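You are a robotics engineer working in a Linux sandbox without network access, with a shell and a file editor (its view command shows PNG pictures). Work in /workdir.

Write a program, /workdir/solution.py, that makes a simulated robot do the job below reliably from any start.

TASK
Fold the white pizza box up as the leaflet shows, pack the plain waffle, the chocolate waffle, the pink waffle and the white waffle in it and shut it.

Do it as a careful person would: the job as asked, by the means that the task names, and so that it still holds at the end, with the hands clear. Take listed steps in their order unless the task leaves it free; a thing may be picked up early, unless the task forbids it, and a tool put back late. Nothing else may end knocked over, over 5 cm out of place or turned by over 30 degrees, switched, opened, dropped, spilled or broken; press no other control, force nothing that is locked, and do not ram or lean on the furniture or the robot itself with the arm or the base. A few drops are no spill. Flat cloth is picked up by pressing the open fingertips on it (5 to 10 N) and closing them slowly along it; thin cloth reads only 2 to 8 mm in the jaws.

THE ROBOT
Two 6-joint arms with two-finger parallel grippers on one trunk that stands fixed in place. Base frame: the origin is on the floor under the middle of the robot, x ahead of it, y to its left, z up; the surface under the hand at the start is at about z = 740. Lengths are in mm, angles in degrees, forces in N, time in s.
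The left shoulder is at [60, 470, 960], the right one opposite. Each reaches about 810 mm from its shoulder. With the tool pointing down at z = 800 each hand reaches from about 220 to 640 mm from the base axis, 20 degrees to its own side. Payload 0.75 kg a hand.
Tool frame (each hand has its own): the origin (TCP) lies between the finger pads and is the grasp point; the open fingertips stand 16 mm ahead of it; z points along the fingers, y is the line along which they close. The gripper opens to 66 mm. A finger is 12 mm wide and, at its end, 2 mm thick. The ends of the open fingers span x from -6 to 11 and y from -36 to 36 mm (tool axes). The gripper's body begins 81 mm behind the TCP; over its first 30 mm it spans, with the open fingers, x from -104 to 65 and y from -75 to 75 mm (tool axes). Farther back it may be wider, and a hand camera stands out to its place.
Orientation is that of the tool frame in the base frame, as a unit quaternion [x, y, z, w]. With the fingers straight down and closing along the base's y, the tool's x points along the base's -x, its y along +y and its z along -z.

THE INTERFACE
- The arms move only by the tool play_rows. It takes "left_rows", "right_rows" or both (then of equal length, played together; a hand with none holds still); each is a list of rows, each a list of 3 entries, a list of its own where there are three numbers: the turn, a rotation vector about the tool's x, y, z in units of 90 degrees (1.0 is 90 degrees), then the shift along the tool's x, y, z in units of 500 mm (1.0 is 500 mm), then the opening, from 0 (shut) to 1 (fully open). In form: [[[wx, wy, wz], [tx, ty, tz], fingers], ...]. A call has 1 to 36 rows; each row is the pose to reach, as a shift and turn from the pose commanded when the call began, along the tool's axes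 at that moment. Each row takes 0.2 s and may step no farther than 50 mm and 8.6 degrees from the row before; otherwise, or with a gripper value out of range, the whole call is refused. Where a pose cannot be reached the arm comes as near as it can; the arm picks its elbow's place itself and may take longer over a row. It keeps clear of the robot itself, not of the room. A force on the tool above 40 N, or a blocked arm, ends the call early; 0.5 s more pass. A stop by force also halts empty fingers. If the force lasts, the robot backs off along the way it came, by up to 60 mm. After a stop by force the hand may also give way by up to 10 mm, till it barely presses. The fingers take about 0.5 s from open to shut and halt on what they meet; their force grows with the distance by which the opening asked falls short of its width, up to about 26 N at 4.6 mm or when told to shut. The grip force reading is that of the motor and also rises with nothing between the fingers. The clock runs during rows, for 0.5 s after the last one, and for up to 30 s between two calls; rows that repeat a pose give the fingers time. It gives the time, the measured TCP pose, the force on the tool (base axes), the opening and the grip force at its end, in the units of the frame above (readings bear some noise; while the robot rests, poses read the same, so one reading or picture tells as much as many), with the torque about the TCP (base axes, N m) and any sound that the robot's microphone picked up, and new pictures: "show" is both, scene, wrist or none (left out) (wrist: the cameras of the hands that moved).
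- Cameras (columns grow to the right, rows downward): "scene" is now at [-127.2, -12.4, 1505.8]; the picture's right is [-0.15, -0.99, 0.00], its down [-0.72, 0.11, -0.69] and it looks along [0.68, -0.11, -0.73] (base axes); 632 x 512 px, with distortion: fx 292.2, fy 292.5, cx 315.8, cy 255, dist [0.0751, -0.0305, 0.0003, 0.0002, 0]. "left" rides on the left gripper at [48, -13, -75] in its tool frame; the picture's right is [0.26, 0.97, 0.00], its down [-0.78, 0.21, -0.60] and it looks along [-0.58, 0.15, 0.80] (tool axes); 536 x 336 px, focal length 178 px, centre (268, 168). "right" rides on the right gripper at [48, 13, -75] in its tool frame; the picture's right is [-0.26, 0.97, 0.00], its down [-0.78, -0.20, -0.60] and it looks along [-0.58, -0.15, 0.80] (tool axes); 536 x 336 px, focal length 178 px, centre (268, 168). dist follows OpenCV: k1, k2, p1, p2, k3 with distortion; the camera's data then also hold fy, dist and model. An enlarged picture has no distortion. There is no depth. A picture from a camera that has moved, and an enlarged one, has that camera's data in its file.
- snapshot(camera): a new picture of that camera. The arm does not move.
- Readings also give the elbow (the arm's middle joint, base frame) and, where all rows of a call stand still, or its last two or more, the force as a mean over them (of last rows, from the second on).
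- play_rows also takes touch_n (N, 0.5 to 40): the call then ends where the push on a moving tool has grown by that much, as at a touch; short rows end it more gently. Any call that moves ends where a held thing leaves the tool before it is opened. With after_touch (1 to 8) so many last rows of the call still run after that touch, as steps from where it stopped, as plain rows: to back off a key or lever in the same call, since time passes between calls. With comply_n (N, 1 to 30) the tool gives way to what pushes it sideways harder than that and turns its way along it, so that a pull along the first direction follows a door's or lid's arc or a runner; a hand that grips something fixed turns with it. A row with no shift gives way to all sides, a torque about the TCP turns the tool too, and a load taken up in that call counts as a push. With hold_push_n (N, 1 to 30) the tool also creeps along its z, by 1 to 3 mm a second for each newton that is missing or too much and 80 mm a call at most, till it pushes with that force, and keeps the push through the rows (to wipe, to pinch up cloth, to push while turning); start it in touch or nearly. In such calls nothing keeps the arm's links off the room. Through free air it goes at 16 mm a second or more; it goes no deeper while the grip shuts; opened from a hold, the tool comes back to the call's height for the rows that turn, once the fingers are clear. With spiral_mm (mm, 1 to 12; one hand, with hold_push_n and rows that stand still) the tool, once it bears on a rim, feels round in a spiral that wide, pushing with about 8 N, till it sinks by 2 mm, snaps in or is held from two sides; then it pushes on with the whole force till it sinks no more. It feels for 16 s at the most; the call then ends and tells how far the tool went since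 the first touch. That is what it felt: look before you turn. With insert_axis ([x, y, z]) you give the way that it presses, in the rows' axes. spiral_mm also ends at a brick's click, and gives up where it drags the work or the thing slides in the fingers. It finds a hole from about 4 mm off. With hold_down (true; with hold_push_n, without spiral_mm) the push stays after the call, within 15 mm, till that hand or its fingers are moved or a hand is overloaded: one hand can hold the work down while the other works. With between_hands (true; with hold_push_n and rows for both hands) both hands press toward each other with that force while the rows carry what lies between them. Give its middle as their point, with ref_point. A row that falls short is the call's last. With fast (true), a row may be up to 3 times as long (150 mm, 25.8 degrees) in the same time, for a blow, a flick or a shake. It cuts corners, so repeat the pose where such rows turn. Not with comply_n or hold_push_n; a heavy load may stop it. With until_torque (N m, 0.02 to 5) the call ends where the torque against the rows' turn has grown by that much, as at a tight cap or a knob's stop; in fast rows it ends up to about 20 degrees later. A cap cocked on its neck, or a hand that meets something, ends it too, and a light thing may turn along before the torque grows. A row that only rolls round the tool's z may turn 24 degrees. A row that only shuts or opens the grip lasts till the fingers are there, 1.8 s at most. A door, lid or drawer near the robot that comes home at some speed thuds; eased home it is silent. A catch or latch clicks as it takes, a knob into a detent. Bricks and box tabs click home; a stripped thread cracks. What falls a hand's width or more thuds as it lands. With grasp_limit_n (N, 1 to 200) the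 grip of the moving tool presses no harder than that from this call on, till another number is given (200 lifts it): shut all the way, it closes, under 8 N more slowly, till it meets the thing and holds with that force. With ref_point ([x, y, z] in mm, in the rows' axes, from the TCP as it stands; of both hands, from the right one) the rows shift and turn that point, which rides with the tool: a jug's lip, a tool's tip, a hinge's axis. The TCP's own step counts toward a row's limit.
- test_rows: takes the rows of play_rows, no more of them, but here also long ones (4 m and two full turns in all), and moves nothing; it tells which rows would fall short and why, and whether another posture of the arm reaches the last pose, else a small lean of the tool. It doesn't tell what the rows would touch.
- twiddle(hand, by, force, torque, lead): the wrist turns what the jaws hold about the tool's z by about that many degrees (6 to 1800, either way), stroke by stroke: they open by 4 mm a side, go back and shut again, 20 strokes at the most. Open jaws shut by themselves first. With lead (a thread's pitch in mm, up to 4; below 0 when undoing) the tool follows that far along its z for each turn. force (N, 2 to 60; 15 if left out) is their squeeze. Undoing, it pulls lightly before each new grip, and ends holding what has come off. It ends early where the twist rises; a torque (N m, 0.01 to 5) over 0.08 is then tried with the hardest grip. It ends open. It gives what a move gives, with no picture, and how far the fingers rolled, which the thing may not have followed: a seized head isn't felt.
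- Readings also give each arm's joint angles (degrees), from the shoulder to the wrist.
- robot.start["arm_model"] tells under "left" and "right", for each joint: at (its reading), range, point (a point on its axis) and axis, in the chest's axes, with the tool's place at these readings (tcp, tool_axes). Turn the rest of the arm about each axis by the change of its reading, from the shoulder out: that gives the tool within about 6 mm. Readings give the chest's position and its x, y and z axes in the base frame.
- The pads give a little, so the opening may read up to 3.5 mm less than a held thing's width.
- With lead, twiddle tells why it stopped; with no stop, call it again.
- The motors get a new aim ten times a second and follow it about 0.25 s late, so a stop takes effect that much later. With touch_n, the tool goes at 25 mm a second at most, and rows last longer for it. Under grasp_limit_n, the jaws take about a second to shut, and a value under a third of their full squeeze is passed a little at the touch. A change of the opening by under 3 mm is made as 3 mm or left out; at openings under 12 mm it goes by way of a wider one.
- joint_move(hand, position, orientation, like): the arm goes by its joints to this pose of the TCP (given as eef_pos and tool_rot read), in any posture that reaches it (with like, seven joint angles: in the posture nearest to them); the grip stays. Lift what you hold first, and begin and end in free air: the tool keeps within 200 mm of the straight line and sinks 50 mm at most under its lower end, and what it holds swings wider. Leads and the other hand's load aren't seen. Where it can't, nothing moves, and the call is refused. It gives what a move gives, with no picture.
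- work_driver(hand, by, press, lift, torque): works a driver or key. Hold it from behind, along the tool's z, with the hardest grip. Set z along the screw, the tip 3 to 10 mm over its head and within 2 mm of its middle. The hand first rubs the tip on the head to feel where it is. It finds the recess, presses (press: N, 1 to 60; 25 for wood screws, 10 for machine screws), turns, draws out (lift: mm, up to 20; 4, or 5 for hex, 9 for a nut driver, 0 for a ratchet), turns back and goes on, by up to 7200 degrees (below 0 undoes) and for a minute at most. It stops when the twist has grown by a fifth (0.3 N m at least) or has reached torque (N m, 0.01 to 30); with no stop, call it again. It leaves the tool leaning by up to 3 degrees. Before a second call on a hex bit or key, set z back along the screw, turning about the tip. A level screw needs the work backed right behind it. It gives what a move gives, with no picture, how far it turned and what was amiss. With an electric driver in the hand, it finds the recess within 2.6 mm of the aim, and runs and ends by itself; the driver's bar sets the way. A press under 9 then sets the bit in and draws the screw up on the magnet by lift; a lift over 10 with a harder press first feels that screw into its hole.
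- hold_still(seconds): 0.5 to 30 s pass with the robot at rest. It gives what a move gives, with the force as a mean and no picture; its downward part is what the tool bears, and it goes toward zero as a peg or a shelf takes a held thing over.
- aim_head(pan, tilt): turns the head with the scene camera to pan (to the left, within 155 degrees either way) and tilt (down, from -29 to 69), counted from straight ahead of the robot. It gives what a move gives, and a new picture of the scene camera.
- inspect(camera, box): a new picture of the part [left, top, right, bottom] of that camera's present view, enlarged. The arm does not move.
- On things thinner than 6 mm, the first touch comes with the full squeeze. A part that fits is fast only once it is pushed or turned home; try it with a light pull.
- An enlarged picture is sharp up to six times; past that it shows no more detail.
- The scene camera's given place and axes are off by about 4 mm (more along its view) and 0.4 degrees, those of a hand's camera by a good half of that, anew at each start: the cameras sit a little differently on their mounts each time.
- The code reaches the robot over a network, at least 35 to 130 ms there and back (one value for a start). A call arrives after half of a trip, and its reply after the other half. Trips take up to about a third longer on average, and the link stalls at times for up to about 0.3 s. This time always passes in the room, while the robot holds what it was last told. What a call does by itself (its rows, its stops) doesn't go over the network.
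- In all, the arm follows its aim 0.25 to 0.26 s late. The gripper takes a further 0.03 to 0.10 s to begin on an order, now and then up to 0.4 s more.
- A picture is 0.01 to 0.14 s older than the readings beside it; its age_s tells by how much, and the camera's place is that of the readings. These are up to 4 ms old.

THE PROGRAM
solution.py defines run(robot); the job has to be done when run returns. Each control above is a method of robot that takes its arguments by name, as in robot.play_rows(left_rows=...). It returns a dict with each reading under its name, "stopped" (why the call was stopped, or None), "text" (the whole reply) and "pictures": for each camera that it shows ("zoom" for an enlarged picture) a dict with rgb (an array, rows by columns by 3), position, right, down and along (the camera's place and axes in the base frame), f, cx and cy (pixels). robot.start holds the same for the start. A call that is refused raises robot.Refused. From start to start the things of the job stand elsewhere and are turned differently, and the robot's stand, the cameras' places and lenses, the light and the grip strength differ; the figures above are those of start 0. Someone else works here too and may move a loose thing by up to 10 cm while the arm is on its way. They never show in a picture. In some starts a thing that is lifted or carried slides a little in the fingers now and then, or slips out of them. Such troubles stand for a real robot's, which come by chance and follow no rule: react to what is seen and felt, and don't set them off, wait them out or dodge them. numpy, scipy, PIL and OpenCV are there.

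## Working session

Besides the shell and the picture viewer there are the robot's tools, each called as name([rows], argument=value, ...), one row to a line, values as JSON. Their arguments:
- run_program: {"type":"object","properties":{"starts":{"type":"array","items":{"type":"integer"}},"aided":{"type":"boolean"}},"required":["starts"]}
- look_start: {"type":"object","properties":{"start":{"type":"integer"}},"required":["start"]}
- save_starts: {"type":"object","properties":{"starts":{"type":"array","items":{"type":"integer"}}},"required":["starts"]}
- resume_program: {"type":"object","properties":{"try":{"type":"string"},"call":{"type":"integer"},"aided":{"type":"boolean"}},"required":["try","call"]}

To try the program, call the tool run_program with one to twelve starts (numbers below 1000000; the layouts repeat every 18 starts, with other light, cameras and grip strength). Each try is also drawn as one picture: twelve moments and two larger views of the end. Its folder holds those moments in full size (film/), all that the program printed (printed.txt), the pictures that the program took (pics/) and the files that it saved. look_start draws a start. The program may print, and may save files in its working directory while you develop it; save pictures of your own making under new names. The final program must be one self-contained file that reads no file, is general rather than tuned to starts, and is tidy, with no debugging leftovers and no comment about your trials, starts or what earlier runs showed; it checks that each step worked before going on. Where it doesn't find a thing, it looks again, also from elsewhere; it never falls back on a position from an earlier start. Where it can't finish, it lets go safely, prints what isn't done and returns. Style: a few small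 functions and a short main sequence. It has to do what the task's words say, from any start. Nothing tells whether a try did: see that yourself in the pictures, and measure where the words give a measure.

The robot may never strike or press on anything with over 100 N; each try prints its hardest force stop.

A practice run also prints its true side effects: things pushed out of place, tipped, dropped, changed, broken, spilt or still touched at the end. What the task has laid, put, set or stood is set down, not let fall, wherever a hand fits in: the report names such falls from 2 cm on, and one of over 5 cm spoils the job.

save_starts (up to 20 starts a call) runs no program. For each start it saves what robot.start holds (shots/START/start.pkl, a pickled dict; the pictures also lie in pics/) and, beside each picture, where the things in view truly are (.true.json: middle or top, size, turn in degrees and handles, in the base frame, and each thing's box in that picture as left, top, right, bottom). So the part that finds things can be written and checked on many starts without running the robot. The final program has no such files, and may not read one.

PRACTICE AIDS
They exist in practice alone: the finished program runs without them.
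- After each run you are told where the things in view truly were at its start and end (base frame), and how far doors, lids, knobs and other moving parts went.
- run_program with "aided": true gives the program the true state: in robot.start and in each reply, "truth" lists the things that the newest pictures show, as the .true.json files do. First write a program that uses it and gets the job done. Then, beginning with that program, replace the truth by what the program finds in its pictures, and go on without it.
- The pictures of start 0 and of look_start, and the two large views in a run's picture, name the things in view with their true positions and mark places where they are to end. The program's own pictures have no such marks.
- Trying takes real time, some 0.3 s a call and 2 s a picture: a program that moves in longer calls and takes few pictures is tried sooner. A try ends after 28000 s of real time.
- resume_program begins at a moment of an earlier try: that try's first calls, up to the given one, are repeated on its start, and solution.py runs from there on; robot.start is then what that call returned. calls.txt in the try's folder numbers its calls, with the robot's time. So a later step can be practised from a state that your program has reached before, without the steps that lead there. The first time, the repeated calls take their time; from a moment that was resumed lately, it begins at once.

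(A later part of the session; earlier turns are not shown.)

```bash
cd /workdir && cat src/05*.py src/06*.py src/07*.py
```

```text
# ---------------------------------------------------------------- the box as hinged panels

def mirrored(half):
    return half + [(-x, y) for x, y in half[::-1]]


# name: the panel it hangs on, a point of the crease, the way out from the crease, and the corners on the flat blank
PANELS = {
    "floor": (None, None, None, mirrored([(106.5, -79), (106.5, 79)])),
    "front": ("floor", (0, -79), (0, -1), mirrored([(108, -129), (108, -79)])),
    "ledge": ("front", (0, -129), (0, -1), mirrored([(104, -135.5), (104, -129)])),
    "liner": ("ledge", (0, -135.5), (0, -1), mirrored([(101.5, -183.5), (104, -135.5)])),
    "back": ("floor", (0, 79), (0, 1), mirrored([(107, 79), (107, 129.3)])),
    "lid": ("back", (0, 129.3), (0, 1), mirrored([(102.4, 129.3), (102.4, 277.2)])),
    "flap": ("lid", (0, 277.2), (0, 1), mirrored([(97.5, 277.2), (86, 317.8)])),
}
for hand, s in (("right ", 1), ("left ", -1)):
    for name, parent, crease, outward, corners in (
            ("side", "floor", (106.5, 0), (1, 0), [(106.5, -75.7), (157, -75.7), (157, 75.7), (106.5, 75.7)]),
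            ("front ear", hand + "side", (125, -75.7), (0, -1),
             [(110, -75.7), (110, -135.4), (145, -135.4), (155, -115.4), (155, -75.7)]),
            ("back ear", hand + "side", (125, 75.7), (0, 1), [(110, 75.7), (155, 75.7), (155, 113), (145, 133), (110, 133)]),
            ("wing", "lid", (102.4, 218), (1, 0),
             [(102.4, 136), (110, 137), (120, 143), (132, 158), (144.5, 182), (144.5, 254), (102.4, 270)])):
        PANELS[hand + name] = (parent, (s * crease[0], crease[1]), (s * outward[0], outward[1]),
                               [(s * x, y) for x, y in corners[::s]])


class Box:
    """Where the box stands (x, y, yaw) and how far each panel is folded."""

    def __init__(self, pose, **folds):
        self.pose = vec(*pose)
        self.folds = dict.fromkeys(PANELS, 0.0) | folds

    def frame(self, name="floor"):
        """The turn and shift that take a panel from the flat blank to where it is."""
        parent, crease, outward, _ = PANELS[name]
        if parent is None:
            return turn(UP, self.pose[2]), vec(*self.pose[:2], TABLE)
        (R, t), pivot = self.frame(parent), vec(*crease, CARD / 2)
        fold = turn((outward[1], -outward[0], 0), self.folds[name])
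        return R @ fold, t + R @ (pivot - fold @ pivot)

    def point(self, points, name="floor"):
        R, t = self.frame(name)
        return np.asarray(points, float) @ R.T + t

    def way(self, direction, name="floor"):
        return self.frame(name)[0] @ direction

    def crease(self, name, along=0):
        """A point of a panel's crease, the way out along the unfolded panel, and the way that it folds."""
        parent, at, outward, _ = PANELS[name]
        out, up = self.way(vec(*outward, 0), parent), self.way(UP, parent)
        return self.point((*at, CARD / 2), parent) + along * np.cross(out, up), out, up

    def rims(self):
        return np.concatenate([self.point(RIMS[name][0][::3], name) for name in PANELS])

    def changed(self, names, by):
        """The box shifted and turned by the first three numbers, the named panels folded on by the others."""
        return Box(self.pose + by[:3], **self.folds | {name: self.folds[name] + d for name, d in zip(names, by[3:])})

    def pale(self, eye, rays):
        """Which rays from the eye end on a face of the card, not on a cut edge, in a slot or beside the box."""
        nearest, pale = np.full(len(rays), np.inf), np.zeros(len(rays), bool)
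        for name, (normals, bounds, covered) in SOLIDS.items():
            R, t = self.frame(name)
            start, ways = R.T @ (eye - t), rays @ R
            rate = ways @ normals.T + 1e-12
            meet = (bounds - normals @ start) / rate
            entry = np.where(rate < 0, meet, -np.inf)
            depth = entry.max(1)
            hit = (depth < np.where(rate > 0, meet, np.inf).min(1)) & (depth < nearest) & (depth > 0)
            x, y, _ = (start + depth[:, None] * ways).T
            slot = (name == "floor") & (np.abs(np.abs(x) - 59) < 18) & (np.abs(y + 72.35) < 2.35)
            nearest[hit], pale[hit] = depth[hit], (covered[entry.argmax(1)] & ~slot)[hit]
        return pale


def solid(name):
    """The planes that bound a panel, and which of them are covered with paper."""
    corners = np.array(PANELS[name][3], float)
    sides = np.roll(corners, -1, 0) - corners
    outward = unit(sides[:, ::-1] * (1, -1))
    joined = [any(cv2.pointPolygonTest(np.float32(other[3]), tuple(point), False) > 0 for other in PANELS.values())
              for point in corners + sides / 2 + outward]
    return (np.vstack([np.column_stack([outward, np.zeros(len(corners))]), UP, -UP]),
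            np.r_[(outward * corners).sum(1), CARD, 0], np.array(joined + [True, True]))


def both_rims(name):
    """Points on the rims of both faces of a panel, and the directions along the rims."""
    parts = [rim(np.array(PANELS[name][3], float))] + [rim(slot, 3) for slot in SLOTS if name == "floor"]
    points, along, _ = map(np.concatenate, zip(*parts))
    return np.vstack([points, points - CARD * UP]), np.vstack([along, along])


SOLIDS = {name: solid(name) for name in PANELS}
RIMS = {name: both_rims(name) for name in PANELS}


def outline(view, box, names=PANELS):
    """The rim points where pale card should end in the picture: panel by panel, and their pixels and ways out."""
    owner = np.concatenate([[name] * len(RIMS[name][0]) for name in names])
    flat = np.concatenate([RIMS[name][0] for name in names])
    points = np.concatenate([box.point(RIMS[name][0], name) for name in names])
    along = np.concatenate([RIMS[name][1] @ box.frame(name)[0].T for name in names])
    aside = np.cross(along, unit(points - view.place))
    before, beyond = (box.pale(view.place, points + step * unit(aside) - view.place) for step in (-0.4, 0.4))
    at, across = view.normals(points, along, np.where(before[:, None], aside, -aside))
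    keep = (before != beyond) & view.shows(at) & (np.linalg.norm(aside, axis=1) > 0.3)
    return owner[keep], flat[keep], at[keep], across[keep]


def contrast(view, at, across, span=1.5):
    fall = sample(view.paleness, at - span * across) - sample(view.paleness, at + span * across)
    return np.clip(fall / 0.2, 0, 1)


def placed_on(box, owner, flat):
    points = np.empty_like(flat)
    for name in set(owner):
        points[owner == name] = box.point(flat[owner == name], name)
    return points


def riders(name):
    """A panel and all that hang on it."""
    return [name] + [far for near, panel in PANELS.items() if panel[0] == name for far in riders(near)]


def scan_folds(view, box, guesses):
    """The guess at some folds, the first of them nearest the floor, under which their edges are best seen."""
    def support(guess):
        _, _, at, across = outline(view, Box(box.pose, **box.folds | guess), riders(next(iter(guess))))
        return (contrast(view, at, across, 2) - 0.3).sum()
    return max(guesses, key=support)


def scan_pose(view, box, shift, yaw):
    """The pose within these bounds at which the box's edges are best seen."""
    owner, flat, at, across = outline(view, box)
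    points = (placed_on(box, owner, flat) - (*box.pose[:2], 0))[::3]
    shifts = np.array([(x, y, 0) for x, y in product(np.arange(-shift, shift + 1, 4.0), repeat=2)])

    def support(by):
        moved = points @ turn(UP, by).T + (*box.pose[:2], 0) + shifts[:, None]
        scores = contrast(view, view.pixel(moved), across[::3] @ turn(UP, by)[:2, :2], 3.5).sum(1)
        return scores.max(), (*shifts[scores.argmax(), :2], by)
    return box.pose + max(map(support, np.arange(-yaw, yaw + 0.1, 1.5)))[1]


def fit_box(view, box):
    """The box that best lies on the picture's edges, and the share of its edges that are seen there."""
    names = [name for name in PANELS if abs(box.folds[name]) > 3]
    guess = box
    for reach in (6, 3, 2):
        owner, flat, at, across = outline(view, box)
        found, ok = view.edges(at, across, reach, view.paleness)
        if ok.sum() < 20:
            return box, 0
        so_far = np.array([box.folds[name] - guess.folds[name] for name in names])

        def residuals(by):
            points = placed_on(box.changed(names, by), owner[ok], flat[ok])
            return np.r_[misses(view, points, found[ok], across[ok]), (by[3:] + so_far) / 12]
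        fit = least_squares(residuals, np.zeros(3 + len(names)), loss="soft_l1" if reach > 3 else "cauchy", f_scale=0.6,
                            max_nfev=8)
        box = box.changed(names, fit.x)
    return box, (np.abs(fit.fun[:ok.sum()]) < 1.2).sum() / len(at)


def sighting(rig, box, guesses, shift, yaw):
    view = rig.zoom(box.rims(), 12 + shift / 2)
    seen = Box(scan_pose(view, box, shift, yaw), **box.folds)
    if guesses:
        seen.folds |= scan_folds(view, seen, guesses)
    return fit_box(view, seen)


def look(rig, box, guesses=()):
    """Brings the box up to date from a picture; the guesses are for panels that have just been moved."""
    park(rig)
    seen, share = sighting(rig, box, guesses, 16, 6)
    for viewpoint in VIEWPOINTS:
        if share < 0.6:
            rig.face(*viewpoint)
            seen, share = sighting(rig, sighting(rig, box, guesses, 112, 36)[0], guesses, 8, 3)
    if share < 0.6:
        raise Trouble("the box cannot be made out")
    box.pose, box.folds = seen.pose, seen.folds


# ---------------------------------------------------------------- measuring the robot against the blank

VIEWPOINTS = [(0.0, 55.0), (-18.0, 48.0), (18.0, 62.0)]
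SIGHTS = [(-110, 120, 10, 0, 0), (110, 110, 25, 20, 45), (0, 150, 15, -30, -50),
          (-60, 100, 30, 35, -80), (70, 100, 25, -35, 80), (20, 130, 5, 0, 20)]
LIKELY_ERROR = np.r_[[3.0] * 6, [8.0] * 3, [0.4] * 3, [2.5] * 3, [0.3] * 3]


def park(rig):
    for arm in rig.arms:
        place = vec(290, -400 * arm.side, 1010)
        if np.linalg.norm(arm.aim[0] - place) > 1:
            rig.jump(arm, place, leaning(15 * arm.side, 10))


def fingers_in(view):
    """Where the dark fingers hide the picture of a hand's camera."""
    dark = (cv2.GaussianBlur(view.rgb, (0, 0), 1).max(2) < 0.42 * np.percentile(view.rgb, 90)).astype(np.uint8)
    dark[:100] = 0
    return cv2.dilate(cv2.morphologyEx(dark, cv2.MORPH_OPEN, np.ones((7, 7))), np.ones((13, 13)))


def sighted_rim(view, pose, span):
    """The blank's edges as found by a camera that may be turned by `span` from its given axes."""
    edge, hidden = rim_at(pose), fingers_in(view)
    at, across = view.normals(*edge)
    near = view.shows(at, -20)
    rays = (edge[0][near] - view.place) @ view.axes
    grid = np.stack(np.meshgrid(*[np.arange(-span, span + 0.1)] * 3), -1).reshape(-1, 3)
    turned = rays @ spin(grid)
    at = turned[..., :2] / np.maximum(turned[..., 2:], 1) * view.focal + view.centre
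    light = gaussian_filter(view.light, 1.3)
    drop = np.clip(sample(light, at - 2.5 * across[near]) - sample(light, at + 2.5 * across[near]), -0.3, 0.3)
    nudge = np.r_[0, 0, 0, view.axes @ grid[(drop * view.shows(at) * (sample(hidden, at) == 0)).sum(1).argmax()]]
    for reach in (7, 4, 2.5, 2):
        at, across = view.nudged(nudge).normals(*edge)
        found, ok = view.edges(at, across, reach)
        ok &= sample(hidden, at) == 0
        seen = edge[0][ok], found[ok], across[ok]
        fit = least_squares(lambda n: np.r_[misses(view.nudged(n), *seen), n * ([0.03] * 3 + [0.1] * 3)], nudge,
                            loss="cauchy", f_scale=max(0.4, reach / 5))
        nudge = fit.x
    return seen, (np.abs(fit.fun) < 0.8).sum()


def fit_arm(arm, sights):
    """Sets the arm's error to what best explains its pictures; gives the share of edge points that agree."""
    def residuals(error):
        return np.concatenate([misses(arm.camera(view, q, error), *seen) for view, q, seen in sights]
                              + [0.5 * error / LIKELY_ERROR])
    for scale in (3, 0.5):
        fit = least_squares(residuals, arm.error, loss="cauchy", f_scale=scale, x_scale=LIKELY_ERROR)
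        arm.error = fit.x
    return np.mean(np.abs(fit.fun) < 0.8)


def calibrate(rig, arm, pose):
    """Shows the blank to the hand's camera from several sides; tells whether one error of the arm explains it all."""
    middle, sights, agreement = placed(pose, (0, 66, 0)), [], 0
    for aside, height, lean, swing, roll in SIGHTS:
        p = vec(middle[0] - 70, middle[1] + aside - 40 * arm.side, TABLE + height)
        R = leaning(bearing(p - arm.shoulder) + swing, lean, roll)
        while arm.joints(p, R) is None or arm.joints(p, R)[2] < 50:
            p[:2] += 20 * unit(arm.shoulder - p)[:2]
        rig.jump(arm, p, R)
        rig.call("hold_still", seconds=0.5)
        view = rig.glance(arm)
        seen, count = sighted_rim(view, pose, 7 if len(sights) < 2 else 3)
        if count > 60:
            sights.append((view, arm.q, seen))
            agreement = fit_arm(arm, sights)
    return len(sights) >= 4 and agreement > 0.7


def fit_head(view, pose):
    """The blank's pose and the camera's nudge that best explain a picture, and the share of the outline that agrees."""
    best = np.r_[pose, np.zeros(6)]
    for reach in (5, 3, 2):
        at, across = view.nudged(best[3:]).normals(*rim_at(best[:3]))
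        found, ok = view.edges(at, across, reach)
        fit = least_squares(lambda v: np.r_[misses(view.nudged(v[3:]), placed(v[:3], BLANK_RIM[0][ok]), found[ok], across[ok]),
                                            v[3:] * ([0.25] * 3 + [3] * 3)], best, loss="cauchy", f_scale=reach / 5)
        best = fit.x
    return best[:3], best[3:], (np.abs(fit.fun[:-6]) < 1.2).sum() / len(at)


def survey(rig):
    """Finds the flat blank, and corrects the scene camera by the blank's known size."""
    for viewpoint in VIEWPOINTS:
        rig.face(*viewpoint)
        pose = fit_rim(rig.scene, rough_blank(rig.scene), (3, 2))
        view = rig.zoom(rim_at(pose)[0])
        pose, nudge, share = fit_head(view, fit_rim(view, pose, (8, 4, 2)))
        if share > 0.6:
            rig.head_error = nudge.reshape(2, 3) @ rig.scene.axes
            return Box(pose)
    raise Trouble("the flat box cannot be found")


def set_up(rig):
    """Finds the box and measures both arms against it, again if it was moved meanwhile."""
    park(rig)
    box = survey(rig)
    rig.white = np.median(rig.scene.from_above(*(c + np.arange(-40.0, 40) for c in box.pose[:2]), TABLE + CARD), (0, 1))
    look(rig, box)
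    for arm in rig.arms:
        for _ in range(3):
            before, arm.error = box.pose, np.zeros(18)
            explained = calibrate(rig, arm, before)
            look(rig, box)
            if explained and np.abs(box.pose - before).max() < 1.5:
                break
        else:
            raise Trouble(f"the {arm.name} arm cannot be measured")
    return box


# ---------------------------------------------------------------- choosing how a hand comes at its work

HAND = np.array([(0, 0, -55, 28), (0, 52, -97, 24), (0, -52, -97, 24), (0, 0, -105, 38), (-72, 0, -100, 34),
                 (46, 0, -92, 22), (-30, 0, -140, 40), (0, 0, -150, 40), (0, 0, -200, 42)], float)
PLATFORM = vec(180, 833)    # the front and the top of the robot's own body
SLANTS = [vec(x, y, 1) for x, y in product(np.tan(np.radians(np.arange(-44, 45, 11))), repeat=2) if np.hypot(x, y) < 1.1]


def bulk(arm, p, R, q):
    """The hand and the forearm as balls (x, y, z, radius)."""
    upper = turn(UP, arm.side * q[0]) @ turn(Y, q[1])
    elbow, wrist = arm.shoulder + upper @ vec(60, 0, 300), p - 200 * R[:, 2]
    forearm = [(*(wrist + t * (elbow - wrist)), 40) for t in (0.2, 0.4, 0.6)]
    return np.vstack([np.column_stack([p + HAND[:, :3] @ R.T, HAND[:, 3]]), forearm])


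def bulk_along(arm, poses):
    return np.vstack([bulk(arm, p, R, arm.joints(p, R)) for p, R, *_ in poses])


def gap(balls, others):
    return (np.linalg.norm(balls[:, None, :3] - others[:, :3], axis=2) - balls[:, 3:] - others[:, 3]).min()


def awkwardness(arm, poses, card=None, other=None, room=18):
    """How hard the poses are on the arm, and how near they bring it to the robot, the table, the card and the other arm."""
    joints = [arm.joints(p, R) for p, R, *_ in poses]
    if any(q is None for q in joints):
        return np.inf
    low, high = np.min(joints, 0), np.abs(joints).max(0)
    balls = np.vstack([bulk(arm, p, R, q) for (p, R, *_), q in zip(poses, joints)])
    beyond, height = np.maximum(balls[:, [0, 2]] - PLATFORM, 0), balls[:, 2] - balls[:, 3] - TABLE
    wanting = [3 * (22 - low[4]), 62 - low[2], high[5] - 130, high[3] - 90, high[4] - 105,
               6 * (room - (np.linalg.norm(beyond, axis=1) - balls[:, 3]).min()), 4 * (15 - height.min())]
    if card is not None:
        offsets = (balls[:, None, :3] - card) ** 2
        astray = offsets[..., :2].sum(2).min(1) > 60 ** 2    # beside the box other things may lie
        wanting += [3 * (8 - (np.sqrt(offsets.sum(2).min(1)) - balls[:, 3]).min()), 3 * (40 - height[astray].min(initial=40))]
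    if other is not None:
        wanting.append(2 * (35 - gap(balls, other)))
    return np.maximum(wanting, 0).sum()


def cheapest(options):
    """Of options (cost, ...), the one that costs least."""
    return min(options, key=lambda option: option[0])


def feasible(option):
    if option[0] > 200:
        raise Trouble("there is no way for the hand to get there")
    return option[1:]


def easiest(choices, cost):
    return feasible(cheapest((cost(*choice), *choice) for choice in choices))


def tip_at(point, R):
    """The pose with the shut fingertips at a point, or as low as they come over the card there."""
    return vec(*point[:2], max(point[2], TABLE + CARD + droop(R))) - R @ fingertip(), R


def approach(arm, box, points, behind=None, other=None, room=18):
    """The cost and the poses of the shut hand along points, leaning by the vectors `behind` (degrees) if it can."""
    card, each = box.rims(), np.arange(len(points))
    keys = np.unique(np.linspace(0, each[-1], 4).round().astype(int))

    def cost(k, slant, closing):
        upright = 0.25 * np.degrees(np.arccos(unit(slant)[2]))
        back = 0 if behind is None else sum(max(0, np.linalg.norm(b) - np.degrees(np.arctan(slant @ unit(b))))
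                                           for b in behind[k] if b.any())
        return upright + back + awkwardness(arm, [tip_at(points[k], attitude(-slant, closing))], card, other, room)

    def course(closing):
        chosen = np.array([min(SLANTS, key=lambda slant: cost(k, slant, closing)) for k in keys])
        slants = np.column_stack([np.interp(each, keys, part) for part in chosen.T])
        return (max(cost(k, slants[k], closing) for k in each),
                [tip_at(point, attitude(-slant, closing)) for point, slant in zip(points, slants)])
    return cheapest(course(box.way(d)) for d in (X, -X, Y, -Y))


def pin(arm, box, spots, other):
    """The cost and the pose of pressing shut fingertips on one of these spots of the box, out of the other arm's way."""
    options = [approach(arm, box, [box.point(spot)], other=other, room=40) for spot in spots]
    return cheapest((cost + 3 * k, poses[0]) for k, (cost, poses) in enumerate(options))
```

```bash
cd /workdir && cat src/08*.py src/09*.py src/10*.py
```

```text
# ---------------------------------------------------------------- basic moves

def come_down(rig, arm, p, R, width, height=65):
    """Brings the hand from its own side over a pose and lowers it there, the last millimetres slowly."""
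    rig.jump(arm, arm.above(p, R, height + 55, 60), R)
    rig.move(arm, (arm.above(p, R, height, 0), R, width), (), (p + 8 * UP,), pace=14)
    rig.move(arm, (p + UP,), (p,), pace=3)


def rise(rig, arm, height=65):
    p, R, *_ = arm.aim
    rig.move(arm, (None, None, None, FREE), (p + 5 * UP,), (arm.above(p, R, height, 0),),
             (arm.above(p, R, height + 40, 50),), pace=20)


def press(rig, arm, force):
    """Pushes down with about this force; the joints' friction adds a few newtons to the reading."""
    push = max(0.5 * force, -arm.aim[3][2])
    for _ in range(3):
        rig.move(arm, (None, None, None, -push * UP), (), pace=2)
        missing = force + 4 - arm.force[2]
        if abs(missing) < 3:
            break
        push = np.clip(push + 0.8 * missing, 0.2 * force, 1.4 * force)


def carry(rig, paths, most=6):
    """Leads the hands through steps against a springy load, pushing harder where they lag."""
    extra = dict.fromkeys(paths, FREE)
    still = {arm: [arm.aim] for arm in rig.arms if arm not in paths}
    for first in range(1, max(map(len, paths.values())) + 3, 3):
        part = {arm: [path[min(k, len(path) - 1)] for k in range(first, first + 3)] for arm, path in paths.items()}
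        part = {arm: [(p, R, width, push + extra[arm]) for p, R, width, push in part[arm]] for arm in paths}
        try:
            rig.play({arm: arm.steps(*part[arm], pace=12) for arm in paths})
        except Slip:
            rig.play(still | {arm: arm.steps(part[arm][-1], pace=12) for arm in paths})
        for arm in paths:
            extra[arm] = capped(extra[arm] + 0.6 * arm.lacking(), most)


def let_go(rig):
    """Takes the hands off the work, back along their fingers, and parks them."""
    for arm in sorted(rig.arms, key=lambda arm: -arm.width):
        p, R = arm.pose()
        if p[2] < TABLE + 200:
            with suppress(Trouble):
                rig.move(arm, (p, R, None, FREE))
                rig.grip(arm, min(arm.width + 14, OPEN) if arm.width > 1 else 0)
            with suppress(Trouble):
                rig.move(arm, (p - 30 * R[:, 2], R), pace=10)
            with suppress(Trouble):
                rise(rig, arm)
    with suppress(Trouble):
        park(rig)


def achieve(rig, box, goal, done, act, guesses=(), tries=4):
    """Acts and looks until the goal is seen to be met; `act` is told how often it has been tried."""
    for tried in range(tries):
        if done():
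            return
        try:
            act(tried)
        except Trouble:
            let_go(rig)
        look(rig, box, guesses)
    if not done():
        raise Trouble(f"could not {goal}")


def tow(rig, box, goal):
    """Takes a standing wall between the fingers and draws the box over the table by it."""
    change = vec(*(goal - box.pose)[:2], wrap(goal[2] - box.pose[2]))
    count = int(max(np.abs(change * (1, 1, 2.5)).max() / 10, 1)) + 1
    stages = [Box(box.pose + change * t, **box.folds) for t in np.linspace(0, 1, count)]
    walls = [name for name in ("left side", "right side", "front") if box.folds[name] > 66]

    def poses(name, along, aside, finger, stages):
        for stage in stages:
            crease, out, up = stage.crease(name, along)
            yield crease + 36 * up - 3 * (name == "front") * out, turn(out, aside) @ attitude(-up, finger * out)

    def cost(arm, name, along, aside, finger):
        return (awkwardness(arm, list(poses(name, along, aside, finger, stages[::5] + stages[-1:])))
                + 0.3 * abs(aside) + 0.2 * abs(along) + 3 * min(box.folds[name] - 85, 0))
    arm, *stance = easiest(product(rig.arms, walls, (0, 30, -30), range(-40, 41, 10), (-1, 1)), cost)
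    path = list(poses(*stance, stages))
    come_down(rig, arm, path[0][0] + 6 * box.crease(stance[0])[1], path[0][1], 56)
    rig.move(arm, (*path[0], 0), (), (), (), grasp_limit_n=200)
    if not 0.8 < arm.width < 12:
        raise Trouble("the wall is not between the fingers")
    try:
        rig.move(arm, *path, (), pace=10)
    finally:
        p, R = arm.pose()
        box.pose = stages[np.argmin([np.linalg.norm(p - at) + np.linalg.norm(spin_of(R.T @ S)) for at, S in path])].pose
    rig.grip(arm, 44)
    rise(rig, arm)


def bring(rig, box, goal):
    there = lambda: np.abs(goal - box.pose)[:2].max() < 11 and abs(wrap(goal[2] - box.pose[2])) < 4
    achieve(rig, box, "move the box", there, lambda _: tow(rig, box, goal))


# ---------------------------------------------------------------- folding a panel

# A panel's length; where along its crease it may be pinched, and where pushed; the angles that it is carried through
# and the fingertip's distance from the crease at each; how stiff it is; how long it is held; the least it must keep.
Fold = namedtuple("Fold", "length grips places angles radii strength dwell enough")
FOLDS = {
    "side": Fold(50.5, (0, 30, -30, 55, -55), (45, -45), (5, 48, 90, 150), (53, 46, 43, 38), 1, 10, 77),
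    "ear": Fold(None, (), (0,), (-38, 90, 155), (49, 45, 44), 0.4, 0.5, 75),
    "liner": Fold(48, (0,), (), (), (), None, None, None),
    "wing": Fold(42, (0, 15, -15), (0, 20, -20), (5, 48, 90, 170), (44.5, 37.5, 35, 32), 1, 2, 86),
    "flap": Fold(41, (0, 15, -15), (0, 20, -20), (5, 48, 90, 122), (43.5, 36.5, 34, 31), 1, 2, 56),
}
FLOOR_SPOTS = [(0, 30, 0), (0, -30, 0), (0, 62, 0), (0, -62, 0), (40, 50, 0), (-40, 50, 0), (40, -50, 0), (-40, -50, 0)]
LID_SPOTS = [(0, 200, 0), (0, 170, 0), (30, 200, 0), (-30, 200, 0)]
LEVELS = (-3.2, -2.4, -4)    # tilts of the pinching hand, so that its outer finger is just clear of the table


def fold_of(name):
    return FOLDS[name.split()[-1]]


def pinching(box, name, along, lean, finger, tilt, inset, width, clear=0):
    """The pose of a hand whose inner fingertip stands just inside a panel's crease."""
    crease, out, _ = box.crease(name, along)
    R = turn(np.cross(out, UP), tilt) @ turn(out, lean) @ attitude(-UP, finger * out)
    return crease - inset * out + (CARD / 2 + clear + droop(R)) * UP - R @ fingertip(-finger, width), R


def plan_pinch(rig, box, name):
    fold, card = fold_of(name), box.rims()

    def cost(arm, along, lean, finger):
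        poses = [pinching(box, name, along, lean, finger, tilt, 5, min(fold.length + 16, OPEN)) for tilt in (-3, 15, 30, 38, 46)]
        return abs(lean) + 3 * fold.grips.index(along) + awkwardness(arm, poses, card)
    return cheapest((cost(*choice), *choice) for choice in product(rig.arms, fold.grips, range(-30, 31, 5), (-1, 1)))


def pinch_up(rig, box, name, level):
    """One fingertip pins a flat panel's crease, the other meets the panel's edge and takes it up."""
    arm, *stance = feasible(plan_pinch(rig, box, name))
    hand, length = lambda *how: pinching(box, name, *stance, *how), fold_of(name).length
    wide = min(length + 16, OPEN)
    come_down(rig, arm, *hand(level, 8, wide), wide)
    press(rig, arm, 10)
    rig.move(arm, *[(*hand(level, 8, width), width) for width in np.linspace(wide, length + 4, 4)[1:].repeat(2)], (),
             grasp_limit_n=200)
    inset = 8 + arm.lag() @ box.crease(name)[1]
    rig.move(arm, hand(level, inset, length + 4))
    press(rig, arm, 24)
    rig.move(arm, hand(level + 1.5, inset, length + 4), (*hand(level + 2.5, inset, length + 2), length), (),
             (*hand(level + 4, inset - 1, length), length - 4), ())
    rig.move(arm, *[(*hand(tilt, inset - 2, length - 1), length - 7) for tilt in np.arange(6.8, 47, 4.9)], pace=45)
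    width = arm.width
    rig.move(arm, (*hand(46, inset - 2, width, 1), None, FREE), hand(46, inset - 2, width, 4), (),
             (*hand(46, inset + 1, wide, 8), wide), hand(0, 5, wide, 12), pace=12)
    rise(rig, arm)


def lift(rig, box, name):
    """Breaks a flat panel's crease, so that a finger gets under it."""
    achieve(rig, box, f"get the {name} off the table", lambda: box.folds[name] > 12,
            lambda tried: pinch_up(rig, box, name, LEVELS[tried % 3]), [{name: angle} for angle in range(0, 40, 4)], 9)


def plan_sweep(rig, box, name):
    """The cost of sweeping a panel round, the arm for it with its steps, and the other hand's pose."""
    fold, on_lid = fold_of(name), PANELS[name][0] == "lid"
    box = Box(box.pose, **box.folds | {"back": 0, "lid": 0})
    first = max(fold.angles[0], box.folds[name] - 38)
    course = np.linspace(first, fold.angles[-1], int((fold.angles[-1] - first) / 8) + 2)
    reach = np.interp(course, fold.angles, fold.radii)

    def option(arm, along):
        crease, out, up = box.crease(name, along)
        spokes = [c * out + s * up for c, s in zip(*polar(course))]
        fronts = [c * up - s * out for c, s in zip(*polar(course))]
        points = [crease + r * spoke - 3.5 * front for r, spoke, front in zip(reach, spokes, fronts)]
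        level = lambda v: unit(v * (1, 1, 0) + 1e-3 * out)
        behind = [[10 * level(-front), level(spoke) * np.interp(angle, (30, 90), (25, 0)) * ("ear" in name)]
                  for angle, spoke, front in zip(course, spokes, fronts)]
        cost, poses = approach(arm, box, points, behind)
        if cost > 200:
            return (cost,)
        more, pinning = pin(rig.other(arm), box, LID_SPOTS if on_lid else FLOOR_SPOTS, bulk_along(arm, poses))
        pushes = [front * fold.strength * (1.3 * max(angle, 0) + 29) / r for front, angle, r in zip(fronts, course, reach)]
        return cost + more + 3 * fold.places.index(along), arm, [(*pose, 0, push) for pose, push in zip(poses, pushes)], pinning
    return cheapest(option(*choice) for choice in product(rig.arms, fold.places))


def sweep(rig, box, name):
    """One hand pins the box, the other comes from behind a panel and carries it well past its place."""
    arm, path, pinning = feasible(plan_sweep(rig, box, name))
    other, height = rig.other(arm), 65 + 1.5 * max(box.folds["back"], 0)
    come_down(rig, other, *pinning, 0, height)
    press(rig, other, 20)
    come_down(rig, arm, *path[0][:2], 0)
    carry(rig, {arm: path})
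    rig.call("hold_still", seconds=fold_of(name).dwell)
    rig.move(arm, *[(p, R, 0, FREE) for p, R, *_ in path[-2:len(path) // 3:-2]], pace=12)
    rise(rig, arm)
    rise(rig, other, height)


def fold_in(rig, box, name):
    achieve(rig, box, f"fold the {name}", lambda: box.folds[name] > fold_of(name).enough,
            lambda _: sweep(rig, box, name), [{name: angle} for angle in range(-20 * ("ear" in name), 120, 4)])


# ---------------------------------------------------------------- the front wall

# steps; front, ledge, liner; the fingertip's place on the liner; lean of the hand; opening; outer finger's gap; push
ROLL = course_of([(0, -9, 2, 20, 52, 40, 0, 0, 0), (2, -7, 2, 20, 42, 40, 0, 0, 0), (6, 10, 5, 26, 40, 40, 0, 0, 0.7),
                  (12, 40, 10, 38, 38, 35, 0, 0, 1.5), (17, 65, 13, 46, 37, 30, 0, 30, 2.5),
                  (22, 80, 17, 58, 36, 25, 66, 20, 3.5), (27, 86, 22, 75, 36, 18, 66, 8, 4.5), (33, 88, 40, 90, 37, 8, 66, 1, 7),
                  (39, 89, 70, 90, 38, 0, 66, 0, 4), (42, 90, 84, 90, 39, 0, 66, 0, 0)])
LOCKED = {"front": 90, "ledge": 80, "liner": 100}
LOOSE = [{"front": front, "ledge": share * front / 2, "liner": 20 + share * front}
         for front in range(0, 81, 8) for share in (0, 0.5, 1)]


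def roll_over(rig, box):
    """One finger carries the liner up and over, the other comes down outside the front wall; gives the arm, pinching."""
    def steps(aside, finger):
        for front, ledge, liner, reach, lean, widest, gap, push in ROLL:
            stage = Box(box.pose, front=front, ledge=ledge, liner=liner)
            tip, inward = stage.point((0, -135.5 - reach, -1), "liner"), box.way(Y)
            R = turn(inward, aside) @ turn(box.way(X), lean) @ attitude(-UP, finger * inward)
            width = np.clip(((tip - box.point((0, -80.5, 0))) @ inward + gap) / polar(lean)[0], 0, widest)
            tip[2] = max(tip[2], TABLE + CARD + droop(R))
            yield tip - R @ fingertip(finger, width), R, width, push * stage.way(UP, "liner")
    arm, *stance = easiest(product(rig.arms, range(-30, 31, 10), (-1, 1)),
                           lambda arm, *c: abs(c[0]) + awkwardness(arm, list(steps(*c))[::3]))
    path, other = list(steps(*stance)), rig.other(arm)
    pinning, = feasible(pin(other, box, [(0, 20, 0), (0, 40, 0), (0, 60, 0)], bulk_along(arm, path[:-6])))
    come_down(rig, other, *pinning, 0)
    press(rig, other, 20)
    come_down(rig, arm, *path[0][:2], 0)
    carry(rig, {arm: path}, 8)
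    rig.move(arm, (None, None, None, FREE))
    rig.grip(arm, 0)
    if not 5 < arm.width < 12:
        raise Trouble("the front wall has not rolled over")
    rise(rig, other)
    return arm


def click_tabs(rig, box, arm):
    """The other hand presses on the pinched wall, and the pinch is eased until the tabs find their slots."""
    other, rolled, before = rig.other(arm), Box(box.pose, **box.folds | LOCKED), rig.clicks
    (p, R), = feasible(pin(other, rolled, [(85, -75, 56.5), (-85, -75, 56.5)], bulk_along(arm, [arm.aim])))
    rig.jump(other, other.above(*other.aim[:2], 30, 80), other.aim[1])
    come_down(rig, other, p, R, 0, 50)
    for force in (8, 16, 24):
        rig.move(other, (p - force / 10 * UP, None, None, -force * UP), (), pace=2)
    for width in (11, 0, 11, 0, 12, 0, 11, 0, 13, 0, 11):
        if rig.clicks < before + 2:
            rig.grip(arm, width)
    rig.move(other, (p, None, None, FREE), pace=2)
    rise(rig, other)
    rig.grip(arm, 30)
    rise(rig, arm)


def lock_front(rig, box):
    lift(rig, box, "liner")
    achieve(rig, box, "lock the front wall", lambda: rig.clicks > 0 and box.folds["front"] > 80,
            lambda _: click_tabs(rig, box, roll_over(rig, box)), [LOCKED] + LOOSE)


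# ---------------------------------------------------------------- raising and shutting the lid

# steps; back wall, lid; the fingertip's distance from the lid's crease
RAISE = course_of([(0, 14, 8, 118), (2, 25, 14, 118), (6, 42, 24, 118), (9, 60, 24, 90), (13, 88, 20, 70)])
LOWER = course_of([(0, 14, 0, 118), (3, 32, 0, 118), (6, 44, 24, 118), (9, 58, 26, 85), (12, 72, 28, 60), (15, 89, 35, 62),
                   (20, 90, 65, 62)])
# steps; lid, flap; the lean of the hand; its opening
TUCK = course_of([(0, 64, 45, 35, 38), (3, 66, 76, 35, 38), (9, 69, 108, 35, 38), (12, 73, 114, 35, 37), (18, 79, 110, 35, 36),
                  (21, 80, 70, 22, 44), (24, 85, 42, 14, 49), (27, 92, 22, 10, 52)])
AJAR = [{"back": back, "lid": lid} for back in range(0, 91, 6) for lid in range(0, 96, 8) if lid < back + 16]


def hands_at(rig, box):
    """The arm on the side of the front wall, and the arm behind the lid."""
    return rig.arms if box.way(Y)[1] < 0 else rig.arms[::-1]


def from_behind(arm, box, course):
    """The poses in which shut fingertips push the back wall and the lid through a course."""
    def poses(aside, roll):
        for back, lid, reach in course:
            c, s = polar(max(back + lid, 60))
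            point = Box(box.pose, back=back, lid=lid).point((0, 277.2, -1.5), "lid") - (147.9 - reach) * box.way(vec(0, c, s))
            yield tip_at(point, turn(box.way(Y), aside) @ leaning(box.pose[2] - 90, 46, roll))
    return list(poses(*easiest(product(range(-30, 31, 10), (-90, 90)),
                               lambda *c: abs(c[0]) / 2 + awkwardness(arm, list(poses(*c))[::2]))))


def swing_up(rig, box):
    """One hand tips the tray by its front wall, so that the other gets under the lid and swings it up."""
    holder, arm = hands_at(rig, box)
    grip = lambda aside, finger: (box.point((0, -76, 40)), turn(box.way(Y), aside) @ attitude(-UP, finger * box.way(Y)))
    p, R = grip(*easiest(product(range(-30, 31, 10), (-1, 1)), lambda *c: abs(c[0]) + awkwardness(holder, [grip(*c)])))
    path = from_behind(arm, box, RAISE)
    come_down(rig, holder, p, R, 40)
    rig.grip(holder, 0)
    if not 5 < holder.width < 12:
        raise Trouble("the front wall is not between the fingers")
    come_down(rig, arm, path[0][0] + 80 * box.way(Y), path[0][1], 0)
    edge, tilt = box.point((0, -80.5, 0)), turn(box.way(X), 17)
    rig.move(holder, (edge + tilt @ (p - edge) + 2 * UP, tilt @ R), (), pace=3)
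    rig.move(arm, path[0], (), pace=12)
    rig.move(holder, (p, R, None, -4 * UP), (), pace=3)
    rig.move(arm, *path, pace=14)
    rig.move(arm, *path[:5:-1], (path[3][0] + 80 * box.way(Y),), pace=20)
    rise(rig, arm)
    rig.move(holder, (None, None, None, FREE))
    rig.grip(holder, 30)
    rise(rig, holder)


def raise_lid(rig, box):
    achieve(rig, box, "raise the back wall", lambda: box.folds["back"] > 22, lambda _: swing_up(rig, box), AJAR)


def tuck_lid(rig, box):
    """One hand lowers the lid and then backs the box, while the other tucks the flap in behind the front wall."""
    front, rear = hands_at(rig, box)

    def tucking(aside, finger):
        for lid, flap, lean, width in TUCK:
            stage = Box(box.pose, back=88, lid=lid, flap=flap)
            R = turn(box.way(Y), aside) @ turn(box.way(X), lean) @ attitude(-UP, -finger * box.way(Y))
            push = stage.way(UP, "flap") * 0.13 * max(flap - 60, 0) * (lean == 35)
            yield stage.point((0, 302.2, -0.5), "flap") - R @ fingertip(finger, width), R, width, push
    stance = easiest(product(range(-30, 31, 10), (-1, 1)), lambda *c: abs(c[0]) + awkwardness(front, list(tucking(*c))[::3]))
    tuck = list(tucking(*stance))
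    lower = from_behind(rear, box, LOWER[int(np.clip((box.folds["back"] - 18) / 6, 0, 2)):])
    come_down(rig, front, *tip_at(box.point((0, -76.5, 54.5)), tuck[0][1]), 0)
    press(rig, front, 5)
    come_down(rig, rear, lower[0][0] + 50 * box.way(Y), lower[0][1], 0, 80)
    rig.move(rear, lower[0], pace=14)
    carry(rig, {rear: [(*pose, 0, FREE) for pose in lower]}, 4)
    rig.move(front, (None, None, None, FREE), (front.aim[0] + box.way(vec(0, -40, 25)),),
             (tuck[0][0] + box.way(vec(0, -30, 15)), None, tuck[0][2]), tuck[0], pace=15)
    carry(rig, {front: tuck[:4]})
    stop, R = tip_at(box.point((0, 83, 38)), lower[-1][1])
    rig.move(rear, (tip_at(box.point((0, 45, 95)), R)[0], None, None, FREE), (stop + box.way(vec(0, 20, 35)),),
             (stop + 14 * box.way(Y),), (stop,), (), pace=10)
    carry(rig, {front: tuck[3:], rear: [(stop, R, 0, -box.way(Y) * (push @ box.way(Y))) for *_, push in tuck[3:]]})
    rig.move(rear, (stop + 25 * box.way(Y), None, None, FREE))
    rise(rig, rear)
    rise(rig, front)


def shut(rig, box):
    achieve(rig, box, "shut the lid", lambda: box.folds["back"] > 80 and box.folds["back"] + box.folds["lid"] > 175,
            lambda _: tuck_lid(rig, box), AJAR + [{"back": 88, "lid": 92, "flap": 88}])
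```

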